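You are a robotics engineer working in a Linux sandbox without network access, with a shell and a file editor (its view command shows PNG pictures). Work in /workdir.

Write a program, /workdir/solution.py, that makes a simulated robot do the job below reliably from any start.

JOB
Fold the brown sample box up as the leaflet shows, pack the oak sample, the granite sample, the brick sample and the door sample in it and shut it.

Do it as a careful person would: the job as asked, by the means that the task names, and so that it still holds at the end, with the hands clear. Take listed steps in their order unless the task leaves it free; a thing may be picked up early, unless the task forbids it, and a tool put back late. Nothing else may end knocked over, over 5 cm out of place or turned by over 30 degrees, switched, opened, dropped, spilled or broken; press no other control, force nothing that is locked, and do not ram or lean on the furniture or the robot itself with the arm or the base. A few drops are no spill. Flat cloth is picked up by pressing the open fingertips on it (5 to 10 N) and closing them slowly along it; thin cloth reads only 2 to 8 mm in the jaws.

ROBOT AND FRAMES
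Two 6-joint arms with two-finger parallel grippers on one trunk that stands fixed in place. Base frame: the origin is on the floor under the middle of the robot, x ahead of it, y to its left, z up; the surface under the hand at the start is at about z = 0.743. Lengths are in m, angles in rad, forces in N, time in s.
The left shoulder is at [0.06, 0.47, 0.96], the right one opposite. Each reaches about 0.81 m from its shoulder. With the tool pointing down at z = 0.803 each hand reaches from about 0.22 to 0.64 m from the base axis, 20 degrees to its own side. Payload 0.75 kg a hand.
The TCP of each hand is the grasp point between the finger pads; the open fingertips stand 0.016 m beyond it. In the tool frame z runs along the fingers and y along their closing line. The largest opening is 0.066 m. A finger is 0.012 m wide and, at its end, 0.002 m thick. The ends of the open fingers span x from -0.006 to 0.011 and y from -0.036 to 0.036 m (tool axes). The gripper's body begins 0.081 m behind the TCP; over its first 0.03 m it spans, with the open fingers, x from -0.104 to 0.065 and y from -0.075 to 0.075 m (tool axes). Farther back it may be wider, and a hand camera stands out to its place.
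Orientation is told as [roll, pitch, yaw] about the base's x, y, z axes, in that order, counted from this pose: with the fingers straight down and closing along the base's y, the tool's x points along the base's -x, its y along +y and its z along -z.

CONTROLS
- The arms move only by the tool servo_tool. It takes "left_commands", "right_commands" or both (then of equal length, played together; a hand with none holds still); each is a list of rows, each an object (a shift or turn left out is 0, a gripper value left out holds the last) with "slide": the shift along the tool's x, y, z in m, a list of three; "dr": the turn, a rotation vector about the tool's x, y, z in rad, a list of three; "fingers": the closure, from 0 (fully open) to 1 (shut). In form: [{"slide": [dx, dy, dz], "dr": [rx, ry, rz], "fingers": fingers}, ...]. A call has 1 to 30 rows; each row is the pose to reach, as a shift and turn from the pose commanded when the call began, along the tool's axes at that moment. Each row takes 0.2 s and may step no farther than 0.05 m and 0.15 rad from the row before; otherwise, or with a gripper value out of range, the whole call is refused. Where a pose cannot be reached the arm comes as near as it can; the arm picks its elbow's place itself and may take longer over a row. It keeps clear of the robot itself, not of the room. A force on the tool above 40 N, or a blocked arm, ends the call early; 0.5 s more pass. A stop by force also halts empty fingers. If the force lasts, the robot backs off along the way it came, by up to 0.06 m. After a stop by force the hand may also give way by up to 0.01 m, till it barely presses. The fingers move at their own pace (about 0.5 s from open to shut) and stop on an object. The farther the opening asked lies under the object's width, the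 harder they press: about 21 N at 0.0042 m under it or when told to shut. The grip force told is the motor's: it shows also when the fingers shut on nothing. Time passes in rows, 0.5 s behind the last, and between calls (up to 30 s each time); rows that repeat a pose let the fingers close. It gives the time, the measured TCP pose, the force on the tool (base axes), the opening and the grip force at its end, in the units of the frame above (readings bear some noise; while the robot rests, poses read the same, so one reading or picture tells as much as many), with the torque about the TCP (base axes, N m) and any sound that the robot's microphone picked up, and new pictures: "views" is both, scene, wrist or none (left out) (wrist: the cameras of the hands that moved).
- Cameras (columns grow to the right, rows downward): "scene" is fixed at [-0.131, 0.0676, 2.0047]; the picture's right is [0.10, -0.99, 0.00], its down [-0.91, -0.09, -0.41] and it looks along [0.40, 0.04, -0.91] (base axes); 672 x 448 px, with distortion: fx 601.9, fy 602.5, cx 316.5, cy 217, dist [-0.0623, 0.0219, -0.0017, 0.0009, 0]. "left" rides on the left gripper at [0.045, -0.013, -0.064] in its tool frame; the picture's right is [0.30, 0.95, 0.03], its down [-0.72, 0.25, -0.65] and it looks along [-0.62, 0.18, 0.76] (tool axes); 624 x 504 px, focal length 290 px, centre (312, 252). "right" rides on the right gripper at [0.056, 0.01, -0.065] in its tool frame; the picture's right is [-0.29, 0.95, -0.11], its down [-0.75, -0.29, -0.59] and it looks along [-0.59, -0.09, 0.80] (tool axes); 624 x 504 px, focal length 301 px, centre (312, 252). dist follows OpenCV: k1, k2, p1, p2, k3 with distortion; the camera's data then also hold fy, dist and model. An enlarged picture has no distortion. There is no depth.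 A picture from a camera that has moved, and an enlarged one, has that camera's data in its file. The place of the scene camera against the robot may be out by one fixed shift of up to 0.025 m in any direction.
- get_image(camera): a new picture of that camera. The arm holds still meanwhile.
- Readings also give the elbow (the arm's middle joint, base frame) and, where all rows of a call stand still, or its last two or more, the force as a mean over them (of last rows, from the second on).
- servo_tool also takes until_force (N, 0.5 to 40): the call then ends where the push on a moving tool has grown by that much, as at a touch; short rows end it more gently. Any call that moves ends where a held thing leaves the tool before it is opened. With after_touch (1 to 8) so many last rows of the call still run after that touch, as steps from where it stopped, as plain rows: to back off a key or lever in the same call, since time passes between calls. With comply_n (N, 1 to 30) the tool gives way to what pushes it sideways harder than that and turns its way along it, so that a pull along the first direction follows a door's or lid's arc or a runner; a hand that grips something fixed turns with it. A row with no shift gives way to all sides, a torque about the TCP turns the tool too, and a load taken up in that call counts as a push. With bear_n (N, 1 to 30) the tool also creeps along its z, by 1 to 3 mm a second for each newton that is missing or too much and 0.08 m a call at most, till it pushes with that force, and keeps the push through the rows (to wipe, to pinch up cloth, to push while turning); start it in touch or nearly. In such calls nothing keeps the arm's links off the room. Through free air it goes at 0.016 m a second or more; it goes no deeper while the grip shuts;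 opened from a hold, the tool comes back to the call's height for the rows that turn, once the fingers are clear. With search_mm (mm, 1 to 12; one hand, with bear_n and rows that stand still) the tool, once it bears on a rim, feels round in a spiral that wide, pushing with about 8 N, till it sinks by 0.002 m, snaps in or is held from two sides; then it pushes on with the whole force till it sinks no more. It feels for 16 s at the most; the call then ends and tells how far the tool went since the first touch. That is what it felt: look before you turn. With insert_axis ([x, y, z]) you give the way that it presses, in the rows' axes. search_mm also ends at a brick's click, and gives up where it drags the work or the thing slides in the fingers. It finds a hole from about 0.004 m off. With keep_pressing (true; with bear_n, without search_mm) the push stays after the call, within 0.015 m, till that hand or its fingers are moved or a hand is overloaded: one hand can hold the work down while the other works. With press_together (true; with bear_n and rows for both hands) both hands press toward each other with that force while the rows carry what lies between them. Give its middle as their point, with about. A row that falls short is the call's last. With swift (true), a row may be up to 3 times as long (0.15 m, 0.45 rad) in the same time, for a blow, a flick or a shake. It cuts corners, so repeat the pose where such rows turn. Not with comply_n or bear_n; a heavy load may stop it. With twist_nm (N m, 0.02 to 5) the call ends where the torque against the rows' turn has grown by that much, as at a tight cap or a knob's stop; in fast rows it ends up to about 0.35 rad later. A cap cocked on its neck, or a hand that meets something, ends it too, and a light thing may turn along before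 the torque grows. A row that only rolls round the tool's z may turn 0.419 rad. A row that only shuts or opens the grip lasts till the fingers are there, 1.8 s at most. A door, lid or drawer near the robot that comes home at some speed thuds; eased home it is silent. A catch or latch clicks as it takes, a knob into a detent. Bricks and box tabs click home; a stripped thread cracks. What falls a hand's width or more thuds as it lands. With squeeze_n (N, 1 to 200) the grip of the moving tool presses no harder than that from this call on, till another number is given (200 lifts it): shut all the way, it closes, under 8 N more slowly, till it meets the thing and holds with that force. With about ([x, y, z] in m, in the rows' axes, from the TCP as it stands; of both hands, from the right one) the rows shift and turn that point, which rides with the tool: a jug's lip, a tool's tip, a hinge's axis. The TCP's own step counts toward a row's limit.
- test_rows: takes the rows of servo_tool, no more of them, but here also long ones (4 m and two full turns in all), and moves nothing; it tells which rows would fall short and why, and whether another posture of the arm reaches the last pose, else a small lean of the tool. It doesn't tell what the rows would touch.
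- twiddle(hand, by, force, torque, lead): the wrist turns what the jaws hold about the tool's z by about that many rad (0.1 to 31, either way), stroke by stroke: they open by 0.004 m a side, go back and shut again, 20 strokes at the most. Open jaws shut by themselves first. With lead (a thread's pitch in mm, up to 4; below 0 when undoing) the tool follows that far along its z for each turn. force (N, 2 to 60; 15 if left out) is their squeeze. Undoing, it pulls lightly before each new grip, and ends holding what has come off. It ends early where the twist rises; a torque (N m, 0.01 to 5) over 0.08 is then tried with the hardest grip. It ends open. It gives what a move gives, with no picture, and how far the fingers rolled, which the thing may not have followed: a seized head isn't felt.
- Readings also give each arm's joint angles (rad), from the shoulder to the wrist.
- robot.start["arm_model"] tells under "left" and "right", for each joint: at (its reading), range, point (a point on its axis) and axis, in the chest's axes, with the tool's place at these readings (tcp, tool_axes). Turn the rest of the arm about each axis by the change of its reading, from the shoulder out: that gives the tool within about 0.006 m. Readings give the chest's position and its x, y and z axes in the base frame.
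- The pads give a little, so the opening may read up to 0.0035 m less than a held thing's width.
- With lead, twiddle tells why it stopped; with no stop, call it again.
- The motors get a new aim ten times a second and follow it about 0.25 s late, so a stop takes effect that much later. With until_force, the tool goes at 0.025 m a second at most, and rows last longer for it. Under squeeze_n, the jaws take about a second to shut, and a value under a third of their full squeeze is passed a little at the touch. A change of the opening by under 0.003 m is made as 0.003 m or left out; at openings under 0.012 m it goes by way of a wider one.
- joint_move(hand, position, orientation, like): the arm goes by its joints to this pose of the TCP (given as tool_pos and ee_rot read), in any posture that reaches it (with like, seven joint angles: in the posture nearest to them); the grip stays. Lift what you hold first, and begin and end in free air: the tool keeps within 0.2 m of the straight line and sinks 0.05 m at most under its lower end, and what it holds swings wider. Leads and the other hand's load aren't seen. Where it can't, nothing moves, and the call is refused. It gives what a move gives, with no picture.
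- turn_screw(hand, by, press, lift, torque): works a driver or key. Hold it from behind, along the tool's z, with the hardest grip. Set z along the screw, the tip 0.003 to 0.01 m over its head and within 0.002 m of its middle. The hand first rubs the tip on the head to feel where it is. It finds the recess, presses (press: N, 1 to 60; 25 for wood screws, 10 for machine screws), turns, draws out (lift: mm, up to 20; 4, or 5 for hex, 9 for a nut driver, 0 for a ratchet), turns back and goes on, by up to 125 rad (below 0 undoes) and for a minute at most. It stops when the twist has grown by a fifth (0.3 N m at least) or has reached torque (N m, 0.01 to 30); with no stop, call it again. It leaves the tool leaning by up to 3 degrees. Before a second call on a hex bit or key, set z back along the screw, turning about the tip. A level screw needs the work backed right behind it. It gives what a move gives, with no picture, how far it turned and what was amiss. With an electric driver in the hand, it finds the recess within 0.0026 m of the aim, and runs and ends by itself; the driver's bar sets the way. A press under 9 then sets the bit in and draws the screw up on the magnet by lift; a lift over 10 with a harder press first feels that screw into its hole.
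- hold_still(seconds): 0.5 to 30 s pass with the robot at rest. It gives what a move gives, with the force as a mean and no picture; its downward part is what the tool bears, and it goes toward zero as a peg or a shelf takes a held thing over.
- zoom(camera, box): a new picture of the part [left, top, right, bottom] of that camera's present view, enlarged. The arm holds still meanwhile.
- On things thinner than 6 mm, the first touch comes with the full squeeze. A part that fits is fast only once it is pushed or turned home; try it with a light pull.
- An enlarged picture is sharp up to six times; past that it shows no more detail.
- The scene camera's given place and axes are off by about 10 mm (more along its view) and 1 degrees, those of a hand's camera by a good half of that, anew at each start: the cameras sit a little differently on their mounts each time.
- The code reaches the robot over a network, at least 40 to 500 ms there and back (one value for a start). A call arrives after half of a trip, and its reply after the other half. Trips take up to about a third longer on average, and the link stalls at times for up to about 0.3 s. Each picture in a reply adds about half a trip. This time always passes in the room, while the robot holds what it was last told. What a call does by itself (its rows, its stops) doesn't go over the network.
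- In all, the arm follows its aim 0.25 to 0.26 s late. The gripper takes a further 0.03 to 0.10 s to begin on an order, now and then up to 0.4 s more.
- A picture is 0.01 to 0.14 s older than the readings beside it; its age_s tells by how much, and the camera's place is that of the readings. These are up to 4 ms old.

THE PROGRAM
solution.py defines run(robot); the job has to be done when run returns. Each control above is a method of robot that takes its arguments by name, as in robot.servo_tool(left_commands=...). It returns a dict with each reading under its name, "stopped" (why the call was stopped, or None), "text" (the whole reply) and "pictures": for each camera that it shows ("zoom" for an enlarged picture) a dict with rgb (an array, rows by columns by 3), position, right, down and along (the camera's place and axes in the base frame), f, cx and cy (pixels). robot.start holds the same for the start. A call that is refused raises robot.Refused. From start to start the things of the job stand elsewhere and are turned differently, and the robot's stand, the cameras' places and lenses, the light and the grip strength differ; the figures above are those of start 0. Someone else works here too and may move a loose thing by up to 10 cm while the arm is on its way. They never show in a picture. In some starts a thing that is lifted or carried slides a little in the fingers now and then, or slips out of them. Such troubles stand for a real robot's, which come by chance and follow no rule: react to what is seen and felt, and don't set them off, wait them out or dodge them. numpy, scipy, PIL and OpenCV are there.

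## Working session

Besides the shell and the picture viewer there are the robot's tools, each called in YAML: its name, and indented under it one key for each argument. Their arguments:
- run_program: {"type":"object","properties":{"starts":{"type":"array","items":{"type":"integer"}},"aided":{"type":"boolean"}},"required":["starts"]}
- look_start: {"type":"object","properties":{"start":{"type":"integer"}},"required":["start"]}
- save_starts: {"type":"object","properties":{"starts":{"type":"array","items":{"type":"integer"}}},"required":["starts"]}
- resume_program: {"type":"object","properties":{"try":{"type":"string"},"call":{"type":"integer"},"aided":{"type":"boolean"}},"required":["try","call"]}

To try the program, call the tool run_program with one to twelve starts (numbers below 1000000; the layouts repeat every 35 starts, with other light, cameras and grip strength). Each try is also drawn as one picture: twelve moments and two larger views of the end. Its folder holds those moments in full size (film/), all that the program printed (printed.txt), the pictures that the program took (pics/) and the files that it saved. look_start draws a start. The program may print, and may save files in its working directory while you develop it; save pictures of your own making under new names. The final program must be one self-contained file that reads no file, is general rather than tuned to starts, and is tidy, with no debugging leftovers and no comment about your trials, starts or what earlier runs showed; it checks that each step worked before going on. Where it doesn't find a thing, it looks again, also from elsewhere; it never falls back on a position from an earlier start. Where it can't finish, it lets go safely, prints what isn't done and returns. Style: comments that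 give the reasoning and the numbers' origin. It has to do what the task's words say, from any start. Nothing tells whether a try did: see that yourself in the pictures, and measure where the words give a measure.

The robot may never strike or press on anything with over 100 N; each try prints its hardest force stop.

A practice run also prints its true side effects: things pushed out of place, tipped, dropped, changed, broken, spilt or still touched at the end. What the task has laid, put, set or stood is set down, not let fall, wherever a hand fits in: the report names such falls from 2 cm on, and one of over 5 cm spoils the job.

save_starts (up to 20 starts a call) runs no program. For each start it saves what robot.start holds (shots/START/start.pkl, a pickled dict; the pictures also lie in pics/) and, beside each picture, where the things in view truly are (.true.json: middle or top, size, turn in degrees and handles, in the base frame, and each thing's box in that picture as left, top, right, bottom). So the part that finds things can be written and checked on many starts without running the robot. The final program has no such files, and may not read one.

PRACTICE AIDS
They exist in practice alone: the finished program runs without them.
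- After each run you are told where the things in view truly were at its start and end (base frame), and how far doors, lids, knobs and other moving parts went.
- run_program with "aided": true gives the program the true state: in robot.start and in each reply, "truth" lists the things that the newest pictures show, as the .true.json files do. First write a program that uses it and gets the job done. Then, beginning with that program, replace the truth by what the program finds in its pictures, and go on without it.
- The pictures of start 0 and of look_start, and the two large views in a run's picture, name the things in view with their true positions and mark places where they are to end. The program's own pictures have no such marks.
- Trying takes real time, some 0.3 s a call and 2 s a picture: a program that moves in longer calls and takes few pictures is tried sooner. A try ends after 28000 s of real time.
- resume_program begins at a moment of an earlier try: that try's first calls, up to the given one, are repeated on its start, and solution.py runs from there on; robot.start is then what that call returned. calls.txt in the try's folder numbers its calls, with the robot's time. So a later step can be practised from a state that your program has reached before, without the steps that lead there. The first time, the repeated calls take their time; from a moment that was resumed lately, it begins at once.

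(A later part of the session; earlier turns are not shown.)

```bash
cd /workdir && cat src/p3_things.py src/p4_vision.py src/p5_finding.py
```

```text
# ------------------------------------------------------------------------------------------------------ things

CARD = 3.0
Panel = namedtuple("Panel", "parent crease width pieces")


def die_cut():
    """The blank as measured in enlarged pictures.  Its frame lies under the middle of the bottom, with y toward
    the lid and x toward the side that is farther from the robot.  A crease's frame has x across the panel and z
    out of its inner face; a panel is made of convex pieces, each given by the corners of both its faces."""
    panels = {}

    def add(name, parent, at, outward, width, *pieces):
        solids = [np.array([(x, y, z) for x, y in piece for z in (0, CARD)], float) for piece in pieces]
        panels[name] = Panel(parent, lying([*at, heading(outward)], CARD / 2), width, solids)

    def mirrored(half, m=-1):
        return [(m * x, y) for x, y in half]

    def whole(*half):
        return list(half) + mirrored(half)

    tab = [(36, -196), (38, -199), (69, -199), (71, -196)]
    # The box lies on its bottom or on its back wall and lid, so both hinge on the crease between them.
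    add("bottom", None, (0, 81.5), -Y, 163, whole((96.5, -81.5), (96.5, 81.5)))
    add("front wall", "bottom", (0, -81.5), -Y, 55, whole((96.5, -81.5), (98.3, -87), (98.3, -136.5)))
    add("wall top", "front wall", (0, -136.5), -Y, 7, whole((94, -136.5), (94, -143.5)))
    add("inner wall", "wall top", (0, -143.5), -Y, 52.5, whole((94, -143.5), (91, -196)), tab, mirrored(tab))
    add("back wall", None, (0, 81.5), Y, 55.1, whole((96.5, 81.5), (97, 136.6)))
    add("lid", "back wall", (0, 136.6), Y, 152, whole((92, 136.6), (92, 288.5)))
    add("tuck", "lid", (0, 288.5), Y, 45.9, whole((87.5, 288.5), (76, 334.4)))
    for side, m in (("far", 1), ("near", -1)):
        add(f"{side} side", "bottom", (m * 96.5, 0), m * X, 55.5,
            mirrored([(96.5, -78.3), (152, -78.3), (152, 78.3), (96.5, 78.3)], m))
        add(f"{side} front ear", f"{side} side", (m * 125, -78.3), -Y, 59.9,
            mirrored([(100, -78.3), (100, -138.2), (140, -138.2), (150, -118.2), (150, -78.3)], m))
        add(f"{side} back ear", f"{side} side", (m * 125, 78.3), Y, 58.5,
            mirrored([(100, 78.3), (100, 136.8), (140, 136.8), (150, 116.8), (150, 78.3)], m))
        add(f"{side} wing", "lid", (m * 91.5, 228), m * X, 47.9,
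            mirrored([(91.5, 142), (102, 143.6), (111.4, 149.9), (120.4, 160), (130.1, 174.5), (139.4, 192.8),
                      (139.4, 262.8), (91.5, 281.2)], m))
    return panels


PANELS = die_cut()
CREASES = list(PANELS)
# The leaflet on its stand, measured in the scene pictures: half its width, and how far its top edge lies behind
# and above its foot.
LEAFLET_HALF, LEAFLET_BACK, LEAFLET_UP = 205.0, 150.0, 255.0


class Thing:
    """Something on the table.  Its values are x, y and yaw, then whatever else its shape depends on."""

    def __init__(self, values, z):
        self.values, self.z = np.array(values, float), z

    @property
    def pose(self):
        return lying(self.values[:3], self.z)

    def changed(self, values):
        return type(self)(values, self.z)

    def corners(self):
        return moved(self.pose, np.concatenate(self.solids()))


class Box(Thing):
    """The box, with the angle of each crease; box[name] is that angle."""

    def __getitem__(self, name):
        return self.values[3 + CREASES.index(name)]

    def __setitem__(self, name, angle):
        self.values[3 + CREASES.index(name)] = angle

    def folded(self, angles):
        other = self.changed(self.values)
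        for name, angle in angles.items():
            other[name] = angle
        return other

    def frames(self):
        frames = {None: np.eye(4)}
        for (name, panel), angle in zip(PANELS.items(), self.values[3:]):
            frames[name] = frames[panel.parent] @ turn(panel.crease[:3, 1], -angle, panel.crease[:3, 3])
        return frames

    def crease(self, name):
        """The frame of a panel's crease, as it lies on the panel's parent."""
        return self.pose @ self.frames()[PANELS[name].parent] @ PANELS[name].crease

    def solids(self):
        return [moved(F, piece) for name, F in self.frames().items() if name for piece in PANELS[name].pieces]

    def part(self, name):
        """One panel as a thing by itself."""
        return SimpleNamespace(pose=self.pose, solids=lambda: [moved(self.frames()[name], PANELS[name].pieces[0])])


class Sample(Thing):
    """A sample, with its length, width and thickness."""

    USUAL = (68.0, 45.0, 20.5)

    def solids(self):
        return [grid((-0.5, 0.5), (-0.5, 0.5), (0, 1)) * self.values[3:]]


class Leaflet(Thing):
    """The leaflet; its frame lies in the middle of its foot, with x pointing under it."""

    def solids(self):
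        return [np.array([(x, y, z) for x, z in ((0, 0), (LEAFLET_BACK, LEAFLET_UP))
                          for y in (-LEAFLET_HALF, LEAFLET_HALF)])]
# ------------------------------------------------------------------------------------------------------ vision

# One open finger in the hand's frame, with some margin, as it shows in the hand cameras.
FINGER = np.array([(x, y, z) for half, thick, z in ((10, 5, 3), (29, 22, -60))
                   for x in (3 - half, 3 + half) for y in (-2.5, thick)], float)
# The robot's platform, from the pictures and from where the robot refuses to go: front edge, top and underside.
PLATFORM_FRONT, PLATFORM_TOP, PLATFORM_UNDER = 173.0, 837.0, 785.0


class View:
    """A picture and where it was taken.  `evidence` tells for each pixel whether it shows the thing sought (1),
    something else (-1) or nothing of use (0)."""

    def __init__(self, picture, eye):
        self.lens = {key: value for key, value in picture.items() if key != "rgb"}
        self.eye = eye
        # The added 6 grey levels keep the colour of nearly black pixels from being noise.
        self.rgb = cv2.GaussianBlur(np.asarray(picture["rgb"], np.float32), (0, 0), 0.7) + 6
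        self.clear = np.pad(np.ones(np.subtract(self.rgb.shape[:2], 4), np.float32), 2)
        self.evidence = np.zeros_like(self.clear)

    def pixels(self, points):
        P = (points - self.eye[:3, 3]) @ self.eye[:3, :3]
        x, y = (P[..., k] / np.maximum(P[..., 2], 3) for k in (0, 1))
        if self.lens.get("dist") is not None:
            k1, k2, p1, p2, k3 = self.lens["dist"]
            r = np.minimum(x * x + y * y, 2)
            gain = 1 + r * (k1 + r * (k2 + r * k3))
            x, y = x * gain + 2 * p1 * x * y + p2 * (r + 2 * x * x), y * gain + p1 * (r + 2 * y * y) + 2 * p2 * x * y
        f = self.lens["f"]
        return np.stack([self.lens["cx"] + f * x, self.lens["cy"] + self.lens.get("fy", f) * y], -1) - 0.5

    def value(self, image, points):
        """An image's values where the points show; its border stands for everything beyond it."""
        uv = np.clip(self.pixels(points) + 0.5, 0, np.array(image.shape[1::-1]) - 1).astype(int)
        return image[uv[..., 1], uv[..., 0]]

    def hide(self, solid):
        cv2.fillConvexPoly(self.clear, cv2.convexHull(self.pixels(solid).astype(np.int32)), 0)

    def rays(self):
        """The direction in which each pixel looks, distortion aside."""
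        rows, columns = np.indices(self.clear.shape) + 0.5
        return np.dstack([columns - self.lens["cx"], rows - self.lens["cy"],
                          np.full(rows.shape, self.lens["f"])]) @ self.eye[:3, :3].T

    def hide_platform(self):
        rays = self.rays()
        reach = (PLATFORM_TOP - self.eye[2, 3]) / np.minimum(rays[..., 2], -1e-3)
        self.clear[self.eye[0, 3] + reach * rays[..., 0] < PLATFORM_FRONT] = 0

    def warmth(self):
        return (self.rgb[..., 0] - self.rgb[..., 2]) / self.rgb.sum(-1)

    def colours_round(self, box):
        """The colours of the card and of the table: the warmest and the coldest that are common near the box."""
        around = moved(box.pose, grid(range(-180, 181, 10), range(-220, 341, 10), [CARD]))
        around = around[self.value(self.clear, around) > 0]
        if len(around) < 100:
            raise Setback("the box is out of sight")
        colours = self.value(self.rgb, around)[np.argsort(self.value(self.warmth(), around))]
        return [np.median(colours[int(a * len(colours)):int(b * len(colours))], 0)
                for a, b in ((0.8, 0.9), (0.02, 0.1))]

    def seek_card(self, card):
        """Card is told by how much redder than blue it is.  In light and shade that stays within 0.03 of its
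        usual value, while floor, paper and table lie 0.12 to 0.3 below it."""
        self.evidence = np.clip((self.warmth() - (card[0] - card[2]) / card.sum() + 0.08) / 0.05, -1, 1) * self.clear

    def seek_samples(self, table, z):
        """Against the table's colour, oak and brick are 1.3 redder and the door 0.3 greener, in logarithms of the
        channels' ratios.  The grey granite is told by its speckles, which are under 6 mm wide."""
        def disc(mm):
            size = 2 * int(mm * self.lens["f"] / (self.eye[2, 3] - z) / 2) + 1
            return cv2.getStructuringElement(cv2.MORPH_ELLIPSE, (size, size))

        tint, light = np.log(self.rgb / table), np.log(self.rgb.sum(-1) + 200)  # The 200 tame the grain in shadow.
        speckle = cv2.morphologyEx(light, cv2.MORPH_CLOSE, disc(6)) - cv2.morphologyEx(light, cv2.MORPH_OPEN, disc(6))
        unlike = np.maximum.reduce([tint @ (1, 0, -1) / 0.8, tint @ (-0.5, 1, -0.5) / 0.18, speckle / 0.11])
        unlike = cv2.morphologyEx(unlike.astype(np.float32) * self.clear, cv2.MORPH_CLOSE, disc(12))
        self.evidence = np.clip(2.5 * (unlike - 1), -1, 1) * self.clear


class Outline:
    """Points on the outline that a thing shows to a camera, each bound to the edge on which it lies."""

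    def __init__(self, view, thing, spacing):
        solids, eye = thing.solids(), moved(inv(thing.pose), view.eye[:3, 3])
        corners = np.concatenate(solids)
        # The thing is cast from the camera on the table, which works for corners behind the lens as well.
        cast = eye[:2] + (corners[:, :2] - eye[:2]) * (eye[2] / np.maximum(eye[2] - corners[:, 2:], 5))
        covered, first, found = np.zeros((1600, 1600), np.uint8), 0, []
        for solid in solids:
            hull = first + cv2.convexHull(cast[first:first + len(solid)].astype(np.float32), returnPoints=False)[:, 0]
            cv2.fillConvexPoly(covered, np.round(cast[hull] + 800).astype(np.int32), 1)
            for a, b in zip(hull, np.roll(hull, -1)):
                n = int(min(norm(corners[b] - corners[a]), norm(cast[b] - cast[a])) / spacing + 0.3)
                found += [(a, b, (k + 0.5) / n) for k in range(n)]
            first += len(solid)
        a, b, share = np.array(found).T
        a, b, share = a.astype(int), b.astype(int), share[:, None]
        outward = unit(cast[b] - cast[a]) @ [[0, -1], [1, 0]]
        free = np.ones(len(a), bool)
        for gap in (1.8, 5):  # The slits between panels are narrower than 5 mm and do not count.
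            x, y = np.clip(cast[a] + share * (cast[b] - cast[a]) + gap * outward + 800.5, 0, 1599).astype(int).T
            free &= covered[y, x] == 0
        self.a, self.b, self.share = a[free], b[free], share[free]
        self.outward = np.pad(outward[free], ((0, 0), (0, 1)))

    def points(self, thing):
        corners = np.concatenate(thing.solids())
        return corners[self.a] + self.share * (corners[self.b] - corners[self.a])


def match(views, thing, places, margin):
    """For each place, the length of outline that has the thing inside and none of it outside, at this margin,
    less the length of which that is not so."""
    total = np.zeros(len(places))
    for view in views:
        outline = Outline(view, thing, 1.5 * margin)
        points, step = outline.points(thing), margin * outline.outward
        for k in range(0, len(places), 2000):
            T = lying(places[k:k + 2000], thing.z)
            inside, outside = (view.value(view.evidence, moved(T, points + d)) for d in (-step, step))
            total[k:k + 2000] += 1.5 * margin * np.minimum(inside, -outside).sum(1)
    return total


def search(views, thing, reach, swing, step, turn_step):
    """The thing at its best place within reach (mm) and swing (degrees) of its present one."""
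    def both_ways(most, by):
        return by * np.arange(-round(most / by), round(most / by) + 1)

    places = thing.values[:3] + grid(both_ways(reach, step), both_ways(reach, step), both_ways(swing, turn_step))
    return thing.changed(np.r_[places[match(views, thing, places, step).argmax()], thing.values[3:]])


def edges_near(view, points, outward, reach):
    """Where the evidence falls off within reach (pixels) of each outline point: the pixel, the edge's normal, and
    whether the point is in sight and whether an edge was found."""
    at = view.pixels(points)
    along = unit(view.pixels(points + 0.1 * np.cross(Z, outward)) - at)
    normal = view.pixels(points + 0.1 * outward) - at
    normal = unit(normal - along * (normal * along).sum(1, keepdims=True))
    steps = np.arange(-reach - 3, reach + 3.1, 0.5)
    line = at[:, None] + steps[:, None] * normal[:, None]
    profile, clear = (ndimage.map_coordinates(image, [line[..., 1], line[..., 0]], order=1)
                      for image in (view.evidence, view.clear))
    fall = np.minimum(profile[:, :-12], -profile[:, 12:])
    crosses = (profile[:, 6:-6] > 0) & (profile[:, 7:-5] <= 0)
    best = (fall * crosses * (1 - 0.5 * (steps[6:-6] / reach) ** 2)).argmax(1)
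    each = np.arange(len(best))
    before, after = profile[each, best + 6], profile[each, best + 7]
    offset = steps[best + 6] + 0.5 * np.clip(before / np.maximum(before - after, 1e-6), 0, 1)
    in_sight = clear[:, len(steps) // 2 - 6:len(steps) // 2 + 7].min(1) > 0.5
    return at + offset[:, None] * normal, normal, in_sight, in_sight & ((fall * crosses)[each, best] > 0.25)


Fit = namedtuple("Fit", "thing eyes information points share")


def refine(views, thing, freedom, eye_freedom, reaches=(12, 8, 5, 3)):
    """Fit the thing's values and the cameras' poses to the edges in the pictures.  The freedoms tell how far
    each may well be off.  The result tells how many outline points, and which share of them, lie on an edge."""
    n, eyes = len(thing.values), [view.eye for view in views]
    sigma = np.maximum(np.r_[freedom, np.tile(np.repeat(eye_freedom, 3), len(views))], 1e-6)
    x = np.zeros(len(sigma))
    for reach in reaches:
        now = thing.changed(thing.values + x[:n])
        varied = [now.changed(now.values + 0.01 * e) for e in np.eye(n)]
        slopes, misses, sighted = [], [], 0
        for k, view in enumerate(views):
            own = slice(n + 6 * k, n + 6 * k + 6)
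            view.eye = eyes[k] @ nudge(x[own])
            outline = Outline(view, now, 4)
            points = moved(now.pose, outline.points(now))
            edge, normal, in_sight, found = edges_near(view, points, outline.outward @ now.pose[:3, :3].T, reach)
            at, slope = view.pixels(points), np.zeros((len(points), len(x)))
            for j, other in enumerate(varied):
                slope[:, j] = ((view.pixels(moved(other.pose, outline.points(other))) - at) * normal).sum(1) / 0.01
            for j, e in enumerate(np.eye(6)):
                view.eye = eyes[k] @ nudge(x[own] + 1e-4 * e)
                slope[:, own.start + j] = ((view.pixels(points) - at) * normal).sum(1) / 1e-4
            view.eye = eyes[k]
            slopes.append(slope[found])
            misses.append(((edge - at) * normal).sum(1)[found])
            sighted += in_sight.sum()
        J, miss, step = np.concatenate(slopes), np.concatenate(misses), np.zeros(len(x))
        for scale in np.geomspace(reach, max(0.8, reach / 6), 6):  # Edges of other things lose their weight.
            weight = 1 / (1 + ((miss - J @ step) / scale) ** 2) ** 2
            information = J.T @ (J * weight[:, None]) + np.diag(sigma ** -2)
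            step = np.linalg.solve(information, J.T @ (weight * miss) - x / sigma ** 2)
        x += step
    good = int((abs(miss - J @ step) < 1.5).sum())
    return Fit(thing.changed(thing.values + x[:n]), [eye @ nudge(v) for eye, v in zip(eyes, x[n:].reshape(-1, 6))],
               information, good, good / max(sighted, 1))
def hand_view(arm, picture):
    """The view of a hand camera, with its own fingers and the robot's platform left out."""
    q = posture(arm.side, camera_pose(picture) @ inv(arm.mount))
    view = View(picture, arm.camera(q))
    for side in (-1, 1):
        view.hide(moved(arm.true(q), (FINGER + arm.opening() / 2 * Y) * (1, side, 1)))
    view.hide_platform()
    return view


# A hand camera's view of the flat blank: the joint readings, the camera's pose in the blank's frame as the
# picture alone tells it, and the matrix that weighs an error of that pose.
Sighting = namedtuple("Sighting", "arm q view eye weight")


def sighting_of(blank, arm, view):
    """Readings may be 6 degrees off, which is some 50 mm on the table, so the blank is first searched for."""
    view.seek_card(view.colours_round(blank)[0])
    near = search([view], search([view], blank, 80, 12, 8, 3), 12, 4, 3, 1)
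    fit = refine([view], near, 0 * near.values, (30, 0.1), reaches=(24, 16, 12, 8, 5, 3))
    if fit.points < 60 or fit.share < 0.7:
        return None
    # However well the picture fits, the arm's model is good to about 0.5 mm and 0.002 rad only.
    doubt = inv(fit.information[-6:, -6:]) + np.diag(np.repeat((0.5, 0.002), 3)) ** 2
    q = posture(arm.side, camera_pose(view.lens) @ inv(arm.mount))
    return Sighting(arm, q, view, inv(fit.thing.pose) @ fit.eyes[0], np.linalg.cholesky(inv(doubt)).T)


def calibrate(arms, sightings, touches, blank):
    """Set the arms' errors so that all sightings agree on one place of the blank, and return it at that place.
    Touches are joint readings of the first arm with its fingertips on the blank."""
    def misfit(x):
        for arm, error in zip(arms, x[4:].reshape(len(arms), -1)):
            arm.error = error
        off = [inv(lying(x[:3], x[3]) @ s.eye) @ s.arm.camera(s.q) for s in sightings]
        seen = [s.weight @ np.r_[E[:3, 3], cv2.Rodrigues(E[:3, :3])[0][:, 0]] for s, E in zip(sightings, off)]
        felt = [(arms[0].true(q)[2, 3] - x[3] - CARD) / 0.3 for q in touches]
        return np.concatenate(seen + [felt, x[4:] / size[4:]])

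    size = np.r_[20, 20, 2, 20, np.tile(Arm.ERROR_SIZE, len(arms))]
    x = np.concatenate([blank.values[:3], [blank.z]] + [arm.error for arm in arms])
    x = least_squares(misfit, x, x_scale=size, loss="soft_l1", f_scale=3, max_nfev=8).x
    if abs(misfit(x)).max() > 15:  # Sightings of a blank that lies still agree to some 5 times their doubt.
        raise Setback("the box was moved during the calibration")
    return Box(np.r_[x[:3], blank.values[3:]], x[3])


def contrast(view, part):
    """The length of a panel's outline that shows as a change of shade, less some for that which does not."""
    outline = Outline(view, part, 3)
    sides = [moved(part.pose, outline.points(part) + d * outline.outward) for d in (-1.5, 1.5)]
    change = norm(np.log(view.value(view.rgb, sides[0]) / view.value(view.rgb, sides[1])), axis=1)
    return 3 * (np.minimum(change / 0.25, 1) - 0.45) @ view.value(view.clear, sides[1])


def measure(views, box, unsure, swing=30):
    """Fit the box to the views.  It may have been moved by 10 cm, and the creases named may be at any angle."""
    def agreement(other, name):
        return (match(views, other, other.values[None, :3], 2.5)[0]
                + sum(contrast(view, other.part(name)) for view in views))

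    def fitted(other, reaches):
        # Any folded crease may have given a little, but a new angle is taken only if it shows to 1 degree.
        fit = refine(views, other, np.r_[5, 5, 2, 6 * (other.values[3:] > 3)], (1, 0.003), reaches)
        unclear = np.diag(inv(fit.information))[3:len(other.values)] > 1
        fit.thing.values[3:][unclear] = other.values[3:][unclear]
        return fit

    box = search(views, box, 130, swing, 10, 3)
    for again in (False, True):
        box = fitted(search(views, box, 15, 4, 2.5, 0.8), (20, 10, 4)).thing
        for name in unsure:
            angles = np.maximum(box[name] + np.arange(-8, 8.1), 0) if again else np.arange(0, 130, 3)
            box = max((box.folded({name: angle}) for angle in angles), key=lambda other: agreement(other, name))
    return fitted(box, (4, 3))


def in_place(view, box):
    """The share of the box's outline in sight that is within 7 mm of where it should be."""
    outline = Outline(view, box, 4)
    inside, outside = (view.value(view.evidence, moved(box.pose, outline.points(box) + d * outline.outward))
                       for d in (-7, 7))
    return (np.sum((inside > 0) & (outside < 0)) + 5) / (np.count_nonzero(inside * outside) + 5)


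def find_leaflet(views, colours, blank):
    """The leaflet is where its white margins, its four dark brown drawings and the table before it agree best
    with the pictures.  Its points are given as (up the sheet, to the left)."""
    white = np.r_[grid([7], range(-195, 196, 30)), grid(range(30, 291, 37), (-199, 199)),
                  grid((20, 50, 85, 182), (-180, -60, 92))]
    brown = np.concatenate([at + grid((-12, 12), (-20, 20)) for at in ((58, 148), (52, 24), (50, -124), (215, 148))])
    sheet = np.r_[white, brown] @ [unit(np.array([LEAFLET_BACK, 0, LEAFLET_UP])), Y]
    points = np.r_[sheet, grid([-9], range(-195, 196, 30), [0])]
    pattern = np.where(np.arange(len(points)) < len(white), 1.0, -1.0)
    # Paper is redder than the table and bluer than the card: 1.5 and 3 times as bright as the card in these.
    whiteness = [np.clip(np.log((view.rgb / card / (1, 1, 1.8)).min(-1)) / 0.3, -1, 1) * view.clear
                 for view, (card, _) in zip(views, colours)]

    def agreement(places):
        at = moved(lying(places, blank.z), points)
        return sum(view.value(image, at) @ (pattern - pattern.mean()) for view, image in zip(views, whiteness))

    places = grid(range(380, 850, 15), range(-100, 600, 15), range(-45, 46, 5))
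    for step in (6, 2, 0):
        score = np.concatenate([agreement(part) for part in np.array_split(places, 10)])
        places = places[score.argmax()] + step * grid(range(-3, 4), range(-3, 4), np.arange(-3, 4) / 3)
    return Leaflet(places[0], blank.z), score.max() / len(points)


def fit_sample(views, at, z):
    """Fit a sample that lies within about 15 mm of a point."""
    tries = [search(views, Sample([*at, yaw, *Sample.USUAL], z), 16, 0, 4, 1) for yaw in range(0, 180, 15)]
    best = max(tries, key=lambda sample: match(views, sample, sample.values[None, :3], 4)[0])
    return refine(views, best, (8, 8, 8, 6, 4, 0.3), (1.5, 0.002), reaches=(10, 6, 4))


def is_sample(fit):
    """The samples' sizes differ by up to a fifth from the usual ones."""
    return fit.points >= 25 and fit.share > 0.55 and abs(fit.thing.values[3:5] / Sample.USUAL[:2] - 1).max() < 0.22


def sample_spots(views, z, xs, ys):
    """Points of the grid xs by ys where something of a sample's size has table all round it, the best first."""
    spots = grid(xs, ys, [z + 10])[:, None]
    inside, ring = (np.array([(*polar(radius, a), 0) for a in range(0, 360, 30)]) for radius in (15, 58))
    score, seen = 0, 0.5
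    for view in views:
        score += np.minimum(view.value(view.evidence, spots + inside).mean(1),
                            0.3 - view.value(view.evidence, spots + ring).mean(1))
        seen += view.value(view.clear, spots + inside).mean(1)
    score, found = score / seen, []
    while score.max() > 0.45 and len(found) < 8:
        found.append((spots[score.argmax(), 0, :2], score.max()))
        score[norm(spots[:, 0, :2] - found[-1][0], axis=1) < 45] = 0
    return found
```

```bash
cd /workdir && cat src/p6_room.py src/p7_bench.py
```

```text
# ---------------------------------------------------------------------------------------------------- planning

# Joint ranges to plan in: short of the stops, of a stretched elbow and of a straight wrist, which flips.
EASY_LOW, EASY_HIGH = np.array([-2.9, -1.7, -1.05, -2.4, 0.2, -2.9]), np.array([2.9, 1.15, 1.47, 2.4, 2.1, 2.9])
# A step can be done with the hand leaning along the crease, and with either finger outermost.
Style = namedtuple("Style", "lean flip")


def across(crease, style, point, direction, offset=0.0, along=0.0):
    """The pose of a hand that closes across a crease.  Seen along the crease, the hand stands in this direction
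    from its fingertips, and the point lies offset from the middle between them, toward the smaller angles."""
    back, out = np.array([cos(direction), 0, sin(direction)]), np.array([sin(direction), 0, -cos(direction)])
    return crease @ hand_pose(np.array([point[0], along, point[1]]) - offset * out,
                              -back * cos(style.lean) - Y * sin(style.lean), style.flip * out)


def sweep(make, keys, n=8):
    """Ways made from rows of values, with n even steps from each row to the next."""
    rows = [keys[0]] + [row for a, b in zip(keys, keys[1:]) for row in np.linspace(a, b, n + 1)[1:]]
    return [make(*row) for row in rows]


def forearm_gap(arm, poses, points):
    """For each hand pose, how far its set of points is from the forearm, which is some 70 mm thick."""
    q = posture(arm.side, poses)
    elbow = SHOULDER[arm.side] + Rotation.from_euler("ZY", q[:, :2]).apply(UPPER_ARM)
    along = unit(poses[:, :3, 3] - HAND * poses[:, :3, 2] - elbow)[:, None]
    points = points - elbow[:, None]
    return norm(points - along * np.clip((points * along).sum(-1, keepdims=True), 0, FOREARM), axis=-1).min(-1) - 35


class Room:
    """What the hands and the box have to keep clear of, and how far the table is known to reach."""

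    def __init__(self, blank):
        self.z, self.samples, self.ground = blank.z, [], blank.corners()[:, :2]
        # Till it is found, the leaflet is taken to stand right behind the blank.
        self.leaflet = Leaflet([*moved(blank.pose, 165 * X)[:2], blank.values[2]], blank.z)

    def bears(self, points):
        """The table is convex, so it reaches at least round all that has been seen to stand on it."""
        self.ground = cv2.convexHull(np.r_[self.ground, points[:, :2]].astype(np.float32))[:, 0].astype(float)

    def footing(self, points):
        """How far points are within the known table."""
        inward = unit(np.roll(self.ground, -1, 0) - self.ground) @ [[0, 1], [-1, 0]]
        return (points[..., :2] @ inward.T - (self.ground * inward).sum(1)).min(-1)

    def gap(self, points):
        """How far points are, at least, from the platform, the arms' feet, the leaflet and the samples."""
        x, y, z = np.moveaxis(points, -1, 0)
        gaps = [np.maximum(x - PLATFORM_FRONT, np.maximum(z - PLATFORM_TOP, PLATFORM_UNDER - z)),
                np.maximum(np.hypot(x - SHOULDER["left"][0], abs(y) - SHOULDER["left"][1]) - 120, abs(z - 910) - 90)]
        x, y, z = np.moveaxis(moved(inv(self.leaflet.pose), points), -1, 0)
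        before = (z * LEAFLET_BACK - x * LEAFLET_UP) / np.hypot(LEAFLET_BACK, LEAFLET_UP)
        gaps.append(np.maximum(before, np.maximum(abs(y) - LEAFLET_HALF, z - LEAFLET_UP)))
        for sample in self.samples:
            gaps.append((abs(moved(inv(sample.pose), points)) - sample.values[3:] * (0.5, 0.5, 1)).max(-1))
        return np.minimum.reduce(gaps)

    def leeway(self, arm, poses):
        """By how much a row of hand poses, or each of a stack of such rows, could be off before the hand comes
        within 10 mm of something or a joint leaves its easy range.  A radian counts as 150 mm."""
        q = posture(arm.side, poses) - arm.error[:6]
        swing = abs(np.diff(q, axis=-2)).max((-1, -2), initial=0)
        joints = np.minimum(np.minimum(q - EASY_LOW, EASY_HIGH - q).min((-1, -2)), 1.8 - swing)
        points = moved(poses, HAND_OUTLINE)
        on_table = points[..., 2:, 2].min((-1, -2)) < self.z + 6
        return np.minimum(150 * joints, self.gap(points).min((-1, -2)) - 10) - 100 * on_table

    def standing(self, places, points):
        """The like for points of the box, in its own frame, with the box at these places."""
        bottom, points = (moved(lying(places, self.z), p) for p in (PANELS["bottom"].pieces[0], points))
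        return np.minimum(self.gap(points).min(-1) - 8, self.footing(bottom).min(-1) + 10)

    def choose(self, arm, box, plan, leans, can_turn, other_needs):
        """The place of the box and the style that leave a step the most leeway, and that leeway.  Beyond 15 mm
        more is no better; then it counts not to lean the hand and not to move the box, or not far."""
        def rim(corners):
            return moved(local, np.linspace(corners[:-2:2], corners[2::2], 3, endpoint=False).reshape(-1, 3))

        def some(ways):
            return [ways[k] for k in sorted(set(np.linspace(0, len(ways) - 1, 13).round().astype(int)))]

        here, local, shape = box.values[:3], inv(box.pose), box.corners()
        lifted = {k: rim(way.box) for k, way in enumerate(some(plan(box, Style(0, 1)))) if way.box is not None}
        yaws = range(-48, 49, 8) if can_turn else here[2:]
        places = np.r_[[here], grid(range(290, 531, 15), range(100, 521, 20), yaws)]
        room = np.minimum.reduce([self.standing(places, points) for points in [rim(shape), *lifted.values()]])
        for share in (0.25, 0.5, 0.75):  # The way there may be as tight as the present place.
            passing = self.standing(here + share * (places - here), rim(shape))
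            room -= 100 * (passing < min(passing[0], 0) - 1)
        room = np.minimum(room, other_needs(lying(places, self.z)))
        keep = (room > -8) | (np.arange(len(room)) == 0)
        places, room, options = places[keep], room[keep], []
        effort = np.r_[0, 9 + 0.02 * norm((places - here)[1:] * (1, 1, 5), axis=1)]
        for style in map(Style._make, product(leans, (1, -1))):
            ways, boxes = some(plan(box, style)), lying(places, self.z)
            poses = boxes[:, None] @ local @ np.array([way.pose for way in ways])
            pressing = moved(poses[:, [way.press > 0 for way in ways]], HAND_OUTLINE[:2])
            leeway = np.minimum.reduce(
                [room, self.leeway(arm, poses), self.footing(pressing).min((-1, -2), initial=99)]
                + [forearm_gap(arm, poses[:, k], moved(boxes, points)) for k, points in lifted.items()])
            worth = np.minimum(3 * leeway, np.minimum(leeway, 15)) - 0.35 * abs(style.lean) - effort
            options.append((worth.max(), places[worth.argmax()], style, leeway[worth.argmax()]))
        return max(options, key=lambda option: option[0])[1:]
# ------------------------------------------------------------------------------------- looking and getting ready

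TABLE_ABOUT = 743.0
# Standpoints for calibration: the point of the blank to look at, the camera's offset from it and the hand's roll.
# They begin high, while the arm's error is unknown, and spread over the tilts and rolls that folding needs.
LEFT_STANDPOINTS = [((0, 60), (-90, 0, 330), 0), ((0, 0), (20, -60, 290), -40), ((0, 200), (-40, 90, 280), 40),
                    ((0, 260), (-20, -110, 200), 85), ((-70, 230), (70, 0, 190), 10), ((90, 200), (-140, 0, 170), -10),
                    ((100, 0), (20, 0, 190), 0), ((-100, 0), (-50, -30, 200), 25), ((0, -130), (0, 110, 200), -70),
                    ((0, -120), (-30, -110, 200), -110), ((60, -60), (-130, 0, 210), -170), ((0, 180), (0, 20, 230), -150)]
RIGHT_STANDPOINTS = [((0, -110), (-50, -140, 330), 70), ((0, -130), (-120, -200, 260), 30),
                     ((0, -130), (60, -200, 260), 110), ((0, -140), (0, -60, 240), 150),
                     ((0, -140), (-40, -100, 220), 0), ((0, -140), (0, -260, 220), 80)]
ON_BOTTOM = hand_pose((0, 20, CARD))


class Bench:
    """The robot at the table: what it knows of the things there, and how it looks and gets ready for a step."""

    def __init__(self, robot):
        self.robot = robot
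        self.left, self.right = Arm(robot, "left"), Arm(robot, "right")
        self.box, self.room, self.front_locked = None, None, False
        self.focus, self.unsure = np.zeros(3), ()

    def travel(self, arm, T, width=None, holding=False):
        top = self.box.corners()[:, 2].max() if arm is self.left else self.box.z + 56
        arm.travel(T, max(top + 35, self.box.z + 70), width, holding)

    def park(self, arm):
        self.travel(arm, hand_pose([280, 440 if arm is self.left else -330, 970]), WIDEST)

    def picture(self, arm):
        return hand_view(arm, self.robot.get_image(camera=arm.side)["pictures"][arm.side])

    def scene(self, *earlier):
        """A view of the scene camera.  The arms are black, so with earlier pictures they can be taken out."""
        picture = self.robot.get_image(camera="scene")["pictures"]["scene"]
        view = View(picture, camera_pose(picture))
        for other in earlier:
            view.rgb = np.where((other.rgb.sum(-1) > 1.15 * view.rgb.sum(-1))[..., None], other.rgb, view.rgb)
        view.hide_platform()
        return view

    def view_from(self, arm, target, offset, roll=0.0):
        """Look at the target just past the fingertips, from as near to target + offset as there is room for."""
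        sight, options = unit(22 * X - arm.mount[:3, 3] * (1, 0.5, 1)), []
        for change in grid(range(-120, 121, 30), range(-240, 121, 30), (0, 40, 80), (-30, 0, 30)):
            eye = target + offset + change[:3]
            R = (hand_pose(eye, target - eye, np.r_[polar(1, 90 + roll + change[3]), 0])[:3, :3]
                 @ hand_pose(eye, sight)[:3, :3].T)
            options.append((norm(change), pose(R, eye - R @ arm.mount[:3, 3])))
        change, poses = map(np.array, zip(*options))
        leeway = self.room.leeway(arm, poses[:, None])
        if leeway.max() < 15:
            raise Setback("there is no room to look from")
        self.travel(arm, poses[np.where(leeway < 15, np.inf, change).argmin()], WIDEST)
        return self.picture(arm)

    def find_blank(self):
        """Find the flat blank with the scene camera, anywhere within the left arm's reach."""
        views = [self.scene()]
        for arm, y in ((self.right, -330), (self.left, 440), (self.left, 200), (self.left, 650)):
            arm.travel(hand_pose([280, y, 1000]), 1000, WIDEST)
            if arm is self.right:
                continue
            views.append(self.scene(*views))
            blank = Box(np.r_[380, 260, 0, np.zeros(len(CREASES))], TABLE_ABOUT)
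            views[-1].seek_card(views[-1].colours_round(blank)[0])
            blank = search(views[-1:], search(views[-1:], blank, 240, 60, 14, 4), 20, 6, 5, 1.5)
            fit = refine(views[-1:], blank, np.r_[20, 20, 5, blank.values[3:]], (8, 0.012))
            if fit.points > 120:
                return blank, views[-1]
        raise Setback("the flat box was not found")

    def sight_blank(self, arm, standpoints, sightings):
        """Calibrate an arm on the flat blank, from standpoints given as (point of the blank, offset, roll)."""
        for point, offset, roll in standpoints:
            try:
                view = self.view_from(arm, moved(self.box.pose, (*point, 0)), offset, roll)
                sighting = sighting_of(self.box, arm, view)
            except Setback:
                continue
            if sighting:
                sightings.append(sighting)
                self.box = calibrate(list(dict.fromkeys((self.left, arm))), sightings, [], self.box)
        if sum(sighting.arm is arm for sighting in sightings) < 4:
            raise Setback(f"the {arm.side} hand's camera does not make out the flat box")

    def touch_blank(self, point):
        """The left arm's joint readings with its shut fingers resting on the blank, near this point of it."""
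        arm, points = self.left, grid(range(-70, 71, 20), range(-60, 261, 20), [CARD])
        poses = np.array([hand_pose(at) for at in moved(self.box.pose, points)])
        tight = np.maximum(20 - self.room.leeway(arm, poses[:, None]), 0)
        T = poses[(norm(points[:, :2] - point, axis=1) + 20 * tight).argmin()]
        self.travel(arm, raised(T, 40), 0)
        arm.move(raised(T, 10), pace=12)
        for depth in range(0, 13, 3):
            arm.move(raised(T, -depth), press=3, pace=5)
            if arm.reading("ft_force")[2] > 6:  # Friction alone reads as up to 4 N.
                return posture(arm.side, arm.read())
        raise Setback("the box was not felt where it was seen")

    def survey(self):
        """Find the blank, calibrate both arms and the scene camera on it, and find the leaflet."""
        self.box, scene = self.find_blank()
        self.room, sightings = Room(self.box), []
        self.left.error, self.right.error = np.zeros((2, len(Arm.ERROR_SIZE)))
        self.sight_blank(self.left, LEFT_STANDPOINTS, sightings)
        scene = self.scene(scene)
        self.park(self.left)
        self.sight_blank(self.right, RIGHT_STANDPOINTS, sightings)
        self.park(self.right)
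        scene.seek_card(scene.colours_round(self.box)[0])
        seen = search([scene], search([scene], self.box, 80, 6, 8, 2), 10, 3, 4, 1)
        fit = refine([scene], seen, np.r_[20, 20, 5, seen.values[3:]], (8, 0.012))
        scene.eye = self.box.pose @ inv(fit.thing.pose) @ fit.eyes[0]
        for sighting in sightings:
            sighting.view.eye = sighting.arm.camera(sighting.q)
        views = [sighting.view for sighting in sightings] + [scene]
        colours = [view.colours_round(self.box) for view in views]
        for arm in (self.left, self.right):
            arm.card_colour, arm.table_colour = np.median([c for c, s in zip(colours, sightings) if s.arm is arm], 0)
        self.room = Room(self.box)
        leaflet, agreement = find_leaflet(views, colours, self.box)
        if agreement > 0.5:
            self.room.leaflet = leaflet
            self.room.bears(leaflet.corners())
        touches = [self.touch_blank(point) for point in ((60, -40), (0, 40), (40, 220))]
        self.box = calibrate([self.left, self.right], sightings, touches, self.box)
        self.room.z = self.box.z

    def expect(self, angles):
        """Note how a move should leave these creases.  The next look measures them."""
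        self.box, self.unsure = self.box.folded(angles), tuple(angles)

    def look(self):
        """Measure the box from two sides of the point in focus; if it is not made out, from higher up as well."""
        target, views = moved(self.box.pose, self.focus), []
        for offsets in (((-100, -60, 260), (40, 70, 260)), ((-60, 100, 400), (-60, -100, 400))):
            for offset in sorted(offsets, key=lambda offset: norm(target + offset - self.left.aim()[:3, 3])):
                views.append(self.view_from(self.left, target, offset, self.box.values[2]))
                views[-1].seek_card(self.left.card_colour)
            fit = measure(views, self.box, self.unsure)
            if fit.points > 60 and fit.share > 0.6:
                self.box, self.unsure = fit.thing, ()
                return views
        raise Setback("the box does not look as it should")

    def hover(self, way):
        """Go to the first point of a step, and make sure that the box is still where it was."""
        self.travel(self.left, way.pose, WIDEST)
        view, before = self.picture(self.left), self.box.values[:3].copy()
        view.seek_card(self.left.card_colour)
        if in_place(view, self.box) < 0.5:
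            self.look()
            if norm((self.box.values[:3] - before) * (1, 1, 3)) > 5:
                raise Setback("the box has been moved")
            self.travel(self.left, way.pose)
        self.left.squeeze = 200
        self.left.fingers(way.width)

    def pinch(self, thinnest=0.8, thickest=5.0):
        self.left.squeeze = 200
        self.left.fingers(0)
        if not thinnest < self.left.opening() < thickest:
            raise Setback("the fingers have not got hold of the card")

    def handles(self):
        """Hand poses, in the box's frame, that hold it by a standing wall."""
        walls = [(side, 0) for side in ("near side", "far side") if self.box[side] > 70]
        return [inv(self.box.pose) @ across(self.box.crease(wall), Style(0, flip), (middle, 33), 89)
                for (wall, middle), flip in product([("front wall", -3.5)] if self.front_locked else walls, (1, -1))]

    def slide_to(self, place):
        """Slide the box over the table: by a wall, or else under the fingertips, which cannot turn it."""
        arm, ends = self.left, lying([self.box.values[:3], place], self.box.z)
        if self.handles():
            start, goal = ends @ max(self.handles(), key=lambda hold: self.room.leeway(arm, ends @ hold))
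            self.hover(Way(start @ shift(-40 * Z), 46))
            arm.move(start, pace=10)
            self.pinch(thickest=12)
            arm.follow([Way(goal)] * 2, pace=14)
        else:
            # The card creeps behind the fingertips by about an eighth of the way.
            start, goal = ends @ ON_BOTTOM
            self.hover(Way(raised(start, 40), WIDEST))
            arm.move(start, press=6, pace=6)
            arm.move(shift((goal - start)[:3, 3] / 8) @ goal, press=12, pace=10)
        self.box.values[:3] = place
        arm.let_go(max(arm.opening(), 36), 45)

    def rests(self, boxes):
        """For each pose of the box, poses in which the right hand could rest on its front end, leaning away from
        the left hand, and the leeway that each leaves."""
        spots, leans = ((-75, 59), (45, 60)) if self.front_locked else ((-182, CARD + 2), (30, 43))
        rests = [hand_pose((x, *spots), np.r_[polar(sin(lean), toward), -cos(lean)], np.r_[polar(1, toward + 90), 0])
                 for x, lean, toward in product((-55, 0, 55), leans, (70, 90, 110))]
        poses = boxes[:, None] @ np.array(rests)
        return poses, self.room.leeway(self.right, poses[:, :, None])

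    def steady(self):
        poses, leeway = self.rests(self.box.pose[None])
        rest = poses[0, leeway.argmax()]
        self.travel(self.right, raised(rest, 25), 20)
        self.right.move(rest, press=4, pace=5)
        self.right.bear([Way(rest, None, 10)] * 3, 9, 14, per_call=1)

    def approach(self, plan, leans=(0,), steadied=False):
        """Put the box where there is room for the ways plan(box, style), go to the first and return the style."""
        def other_needs(boxes):
            holds = boxes[:, None] @ np.array(self.handles() or [ON_BOTTOM])
            sliding = np.r_[np.inf, self.room.leeway(self.left, holds[1:, :, None]).max(1) + 5]
            return np.minimum(sliding, self.rests(boxes)[1].max(1)) if steadied else sliding

        for slides_left in (3, 2, 1, 0):
            place, style, leeway = self.room.choose(self.left, self.box, plan, leans, bool(self.handles()), other_needs)
            if leeway < -7:
                break
            if norm((place - self.box.values[:3]) * (1, 1, 3)) <= max(0, leeway - 4 * slides_left) / 2:
                self.hover(plan(self.box, style)[0])
                if steadied:
                    self.steady()
                return style
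            if slides_left:
                self.slide_to(place)
                self.look()
        raise Setback("there is no room for this step")
```

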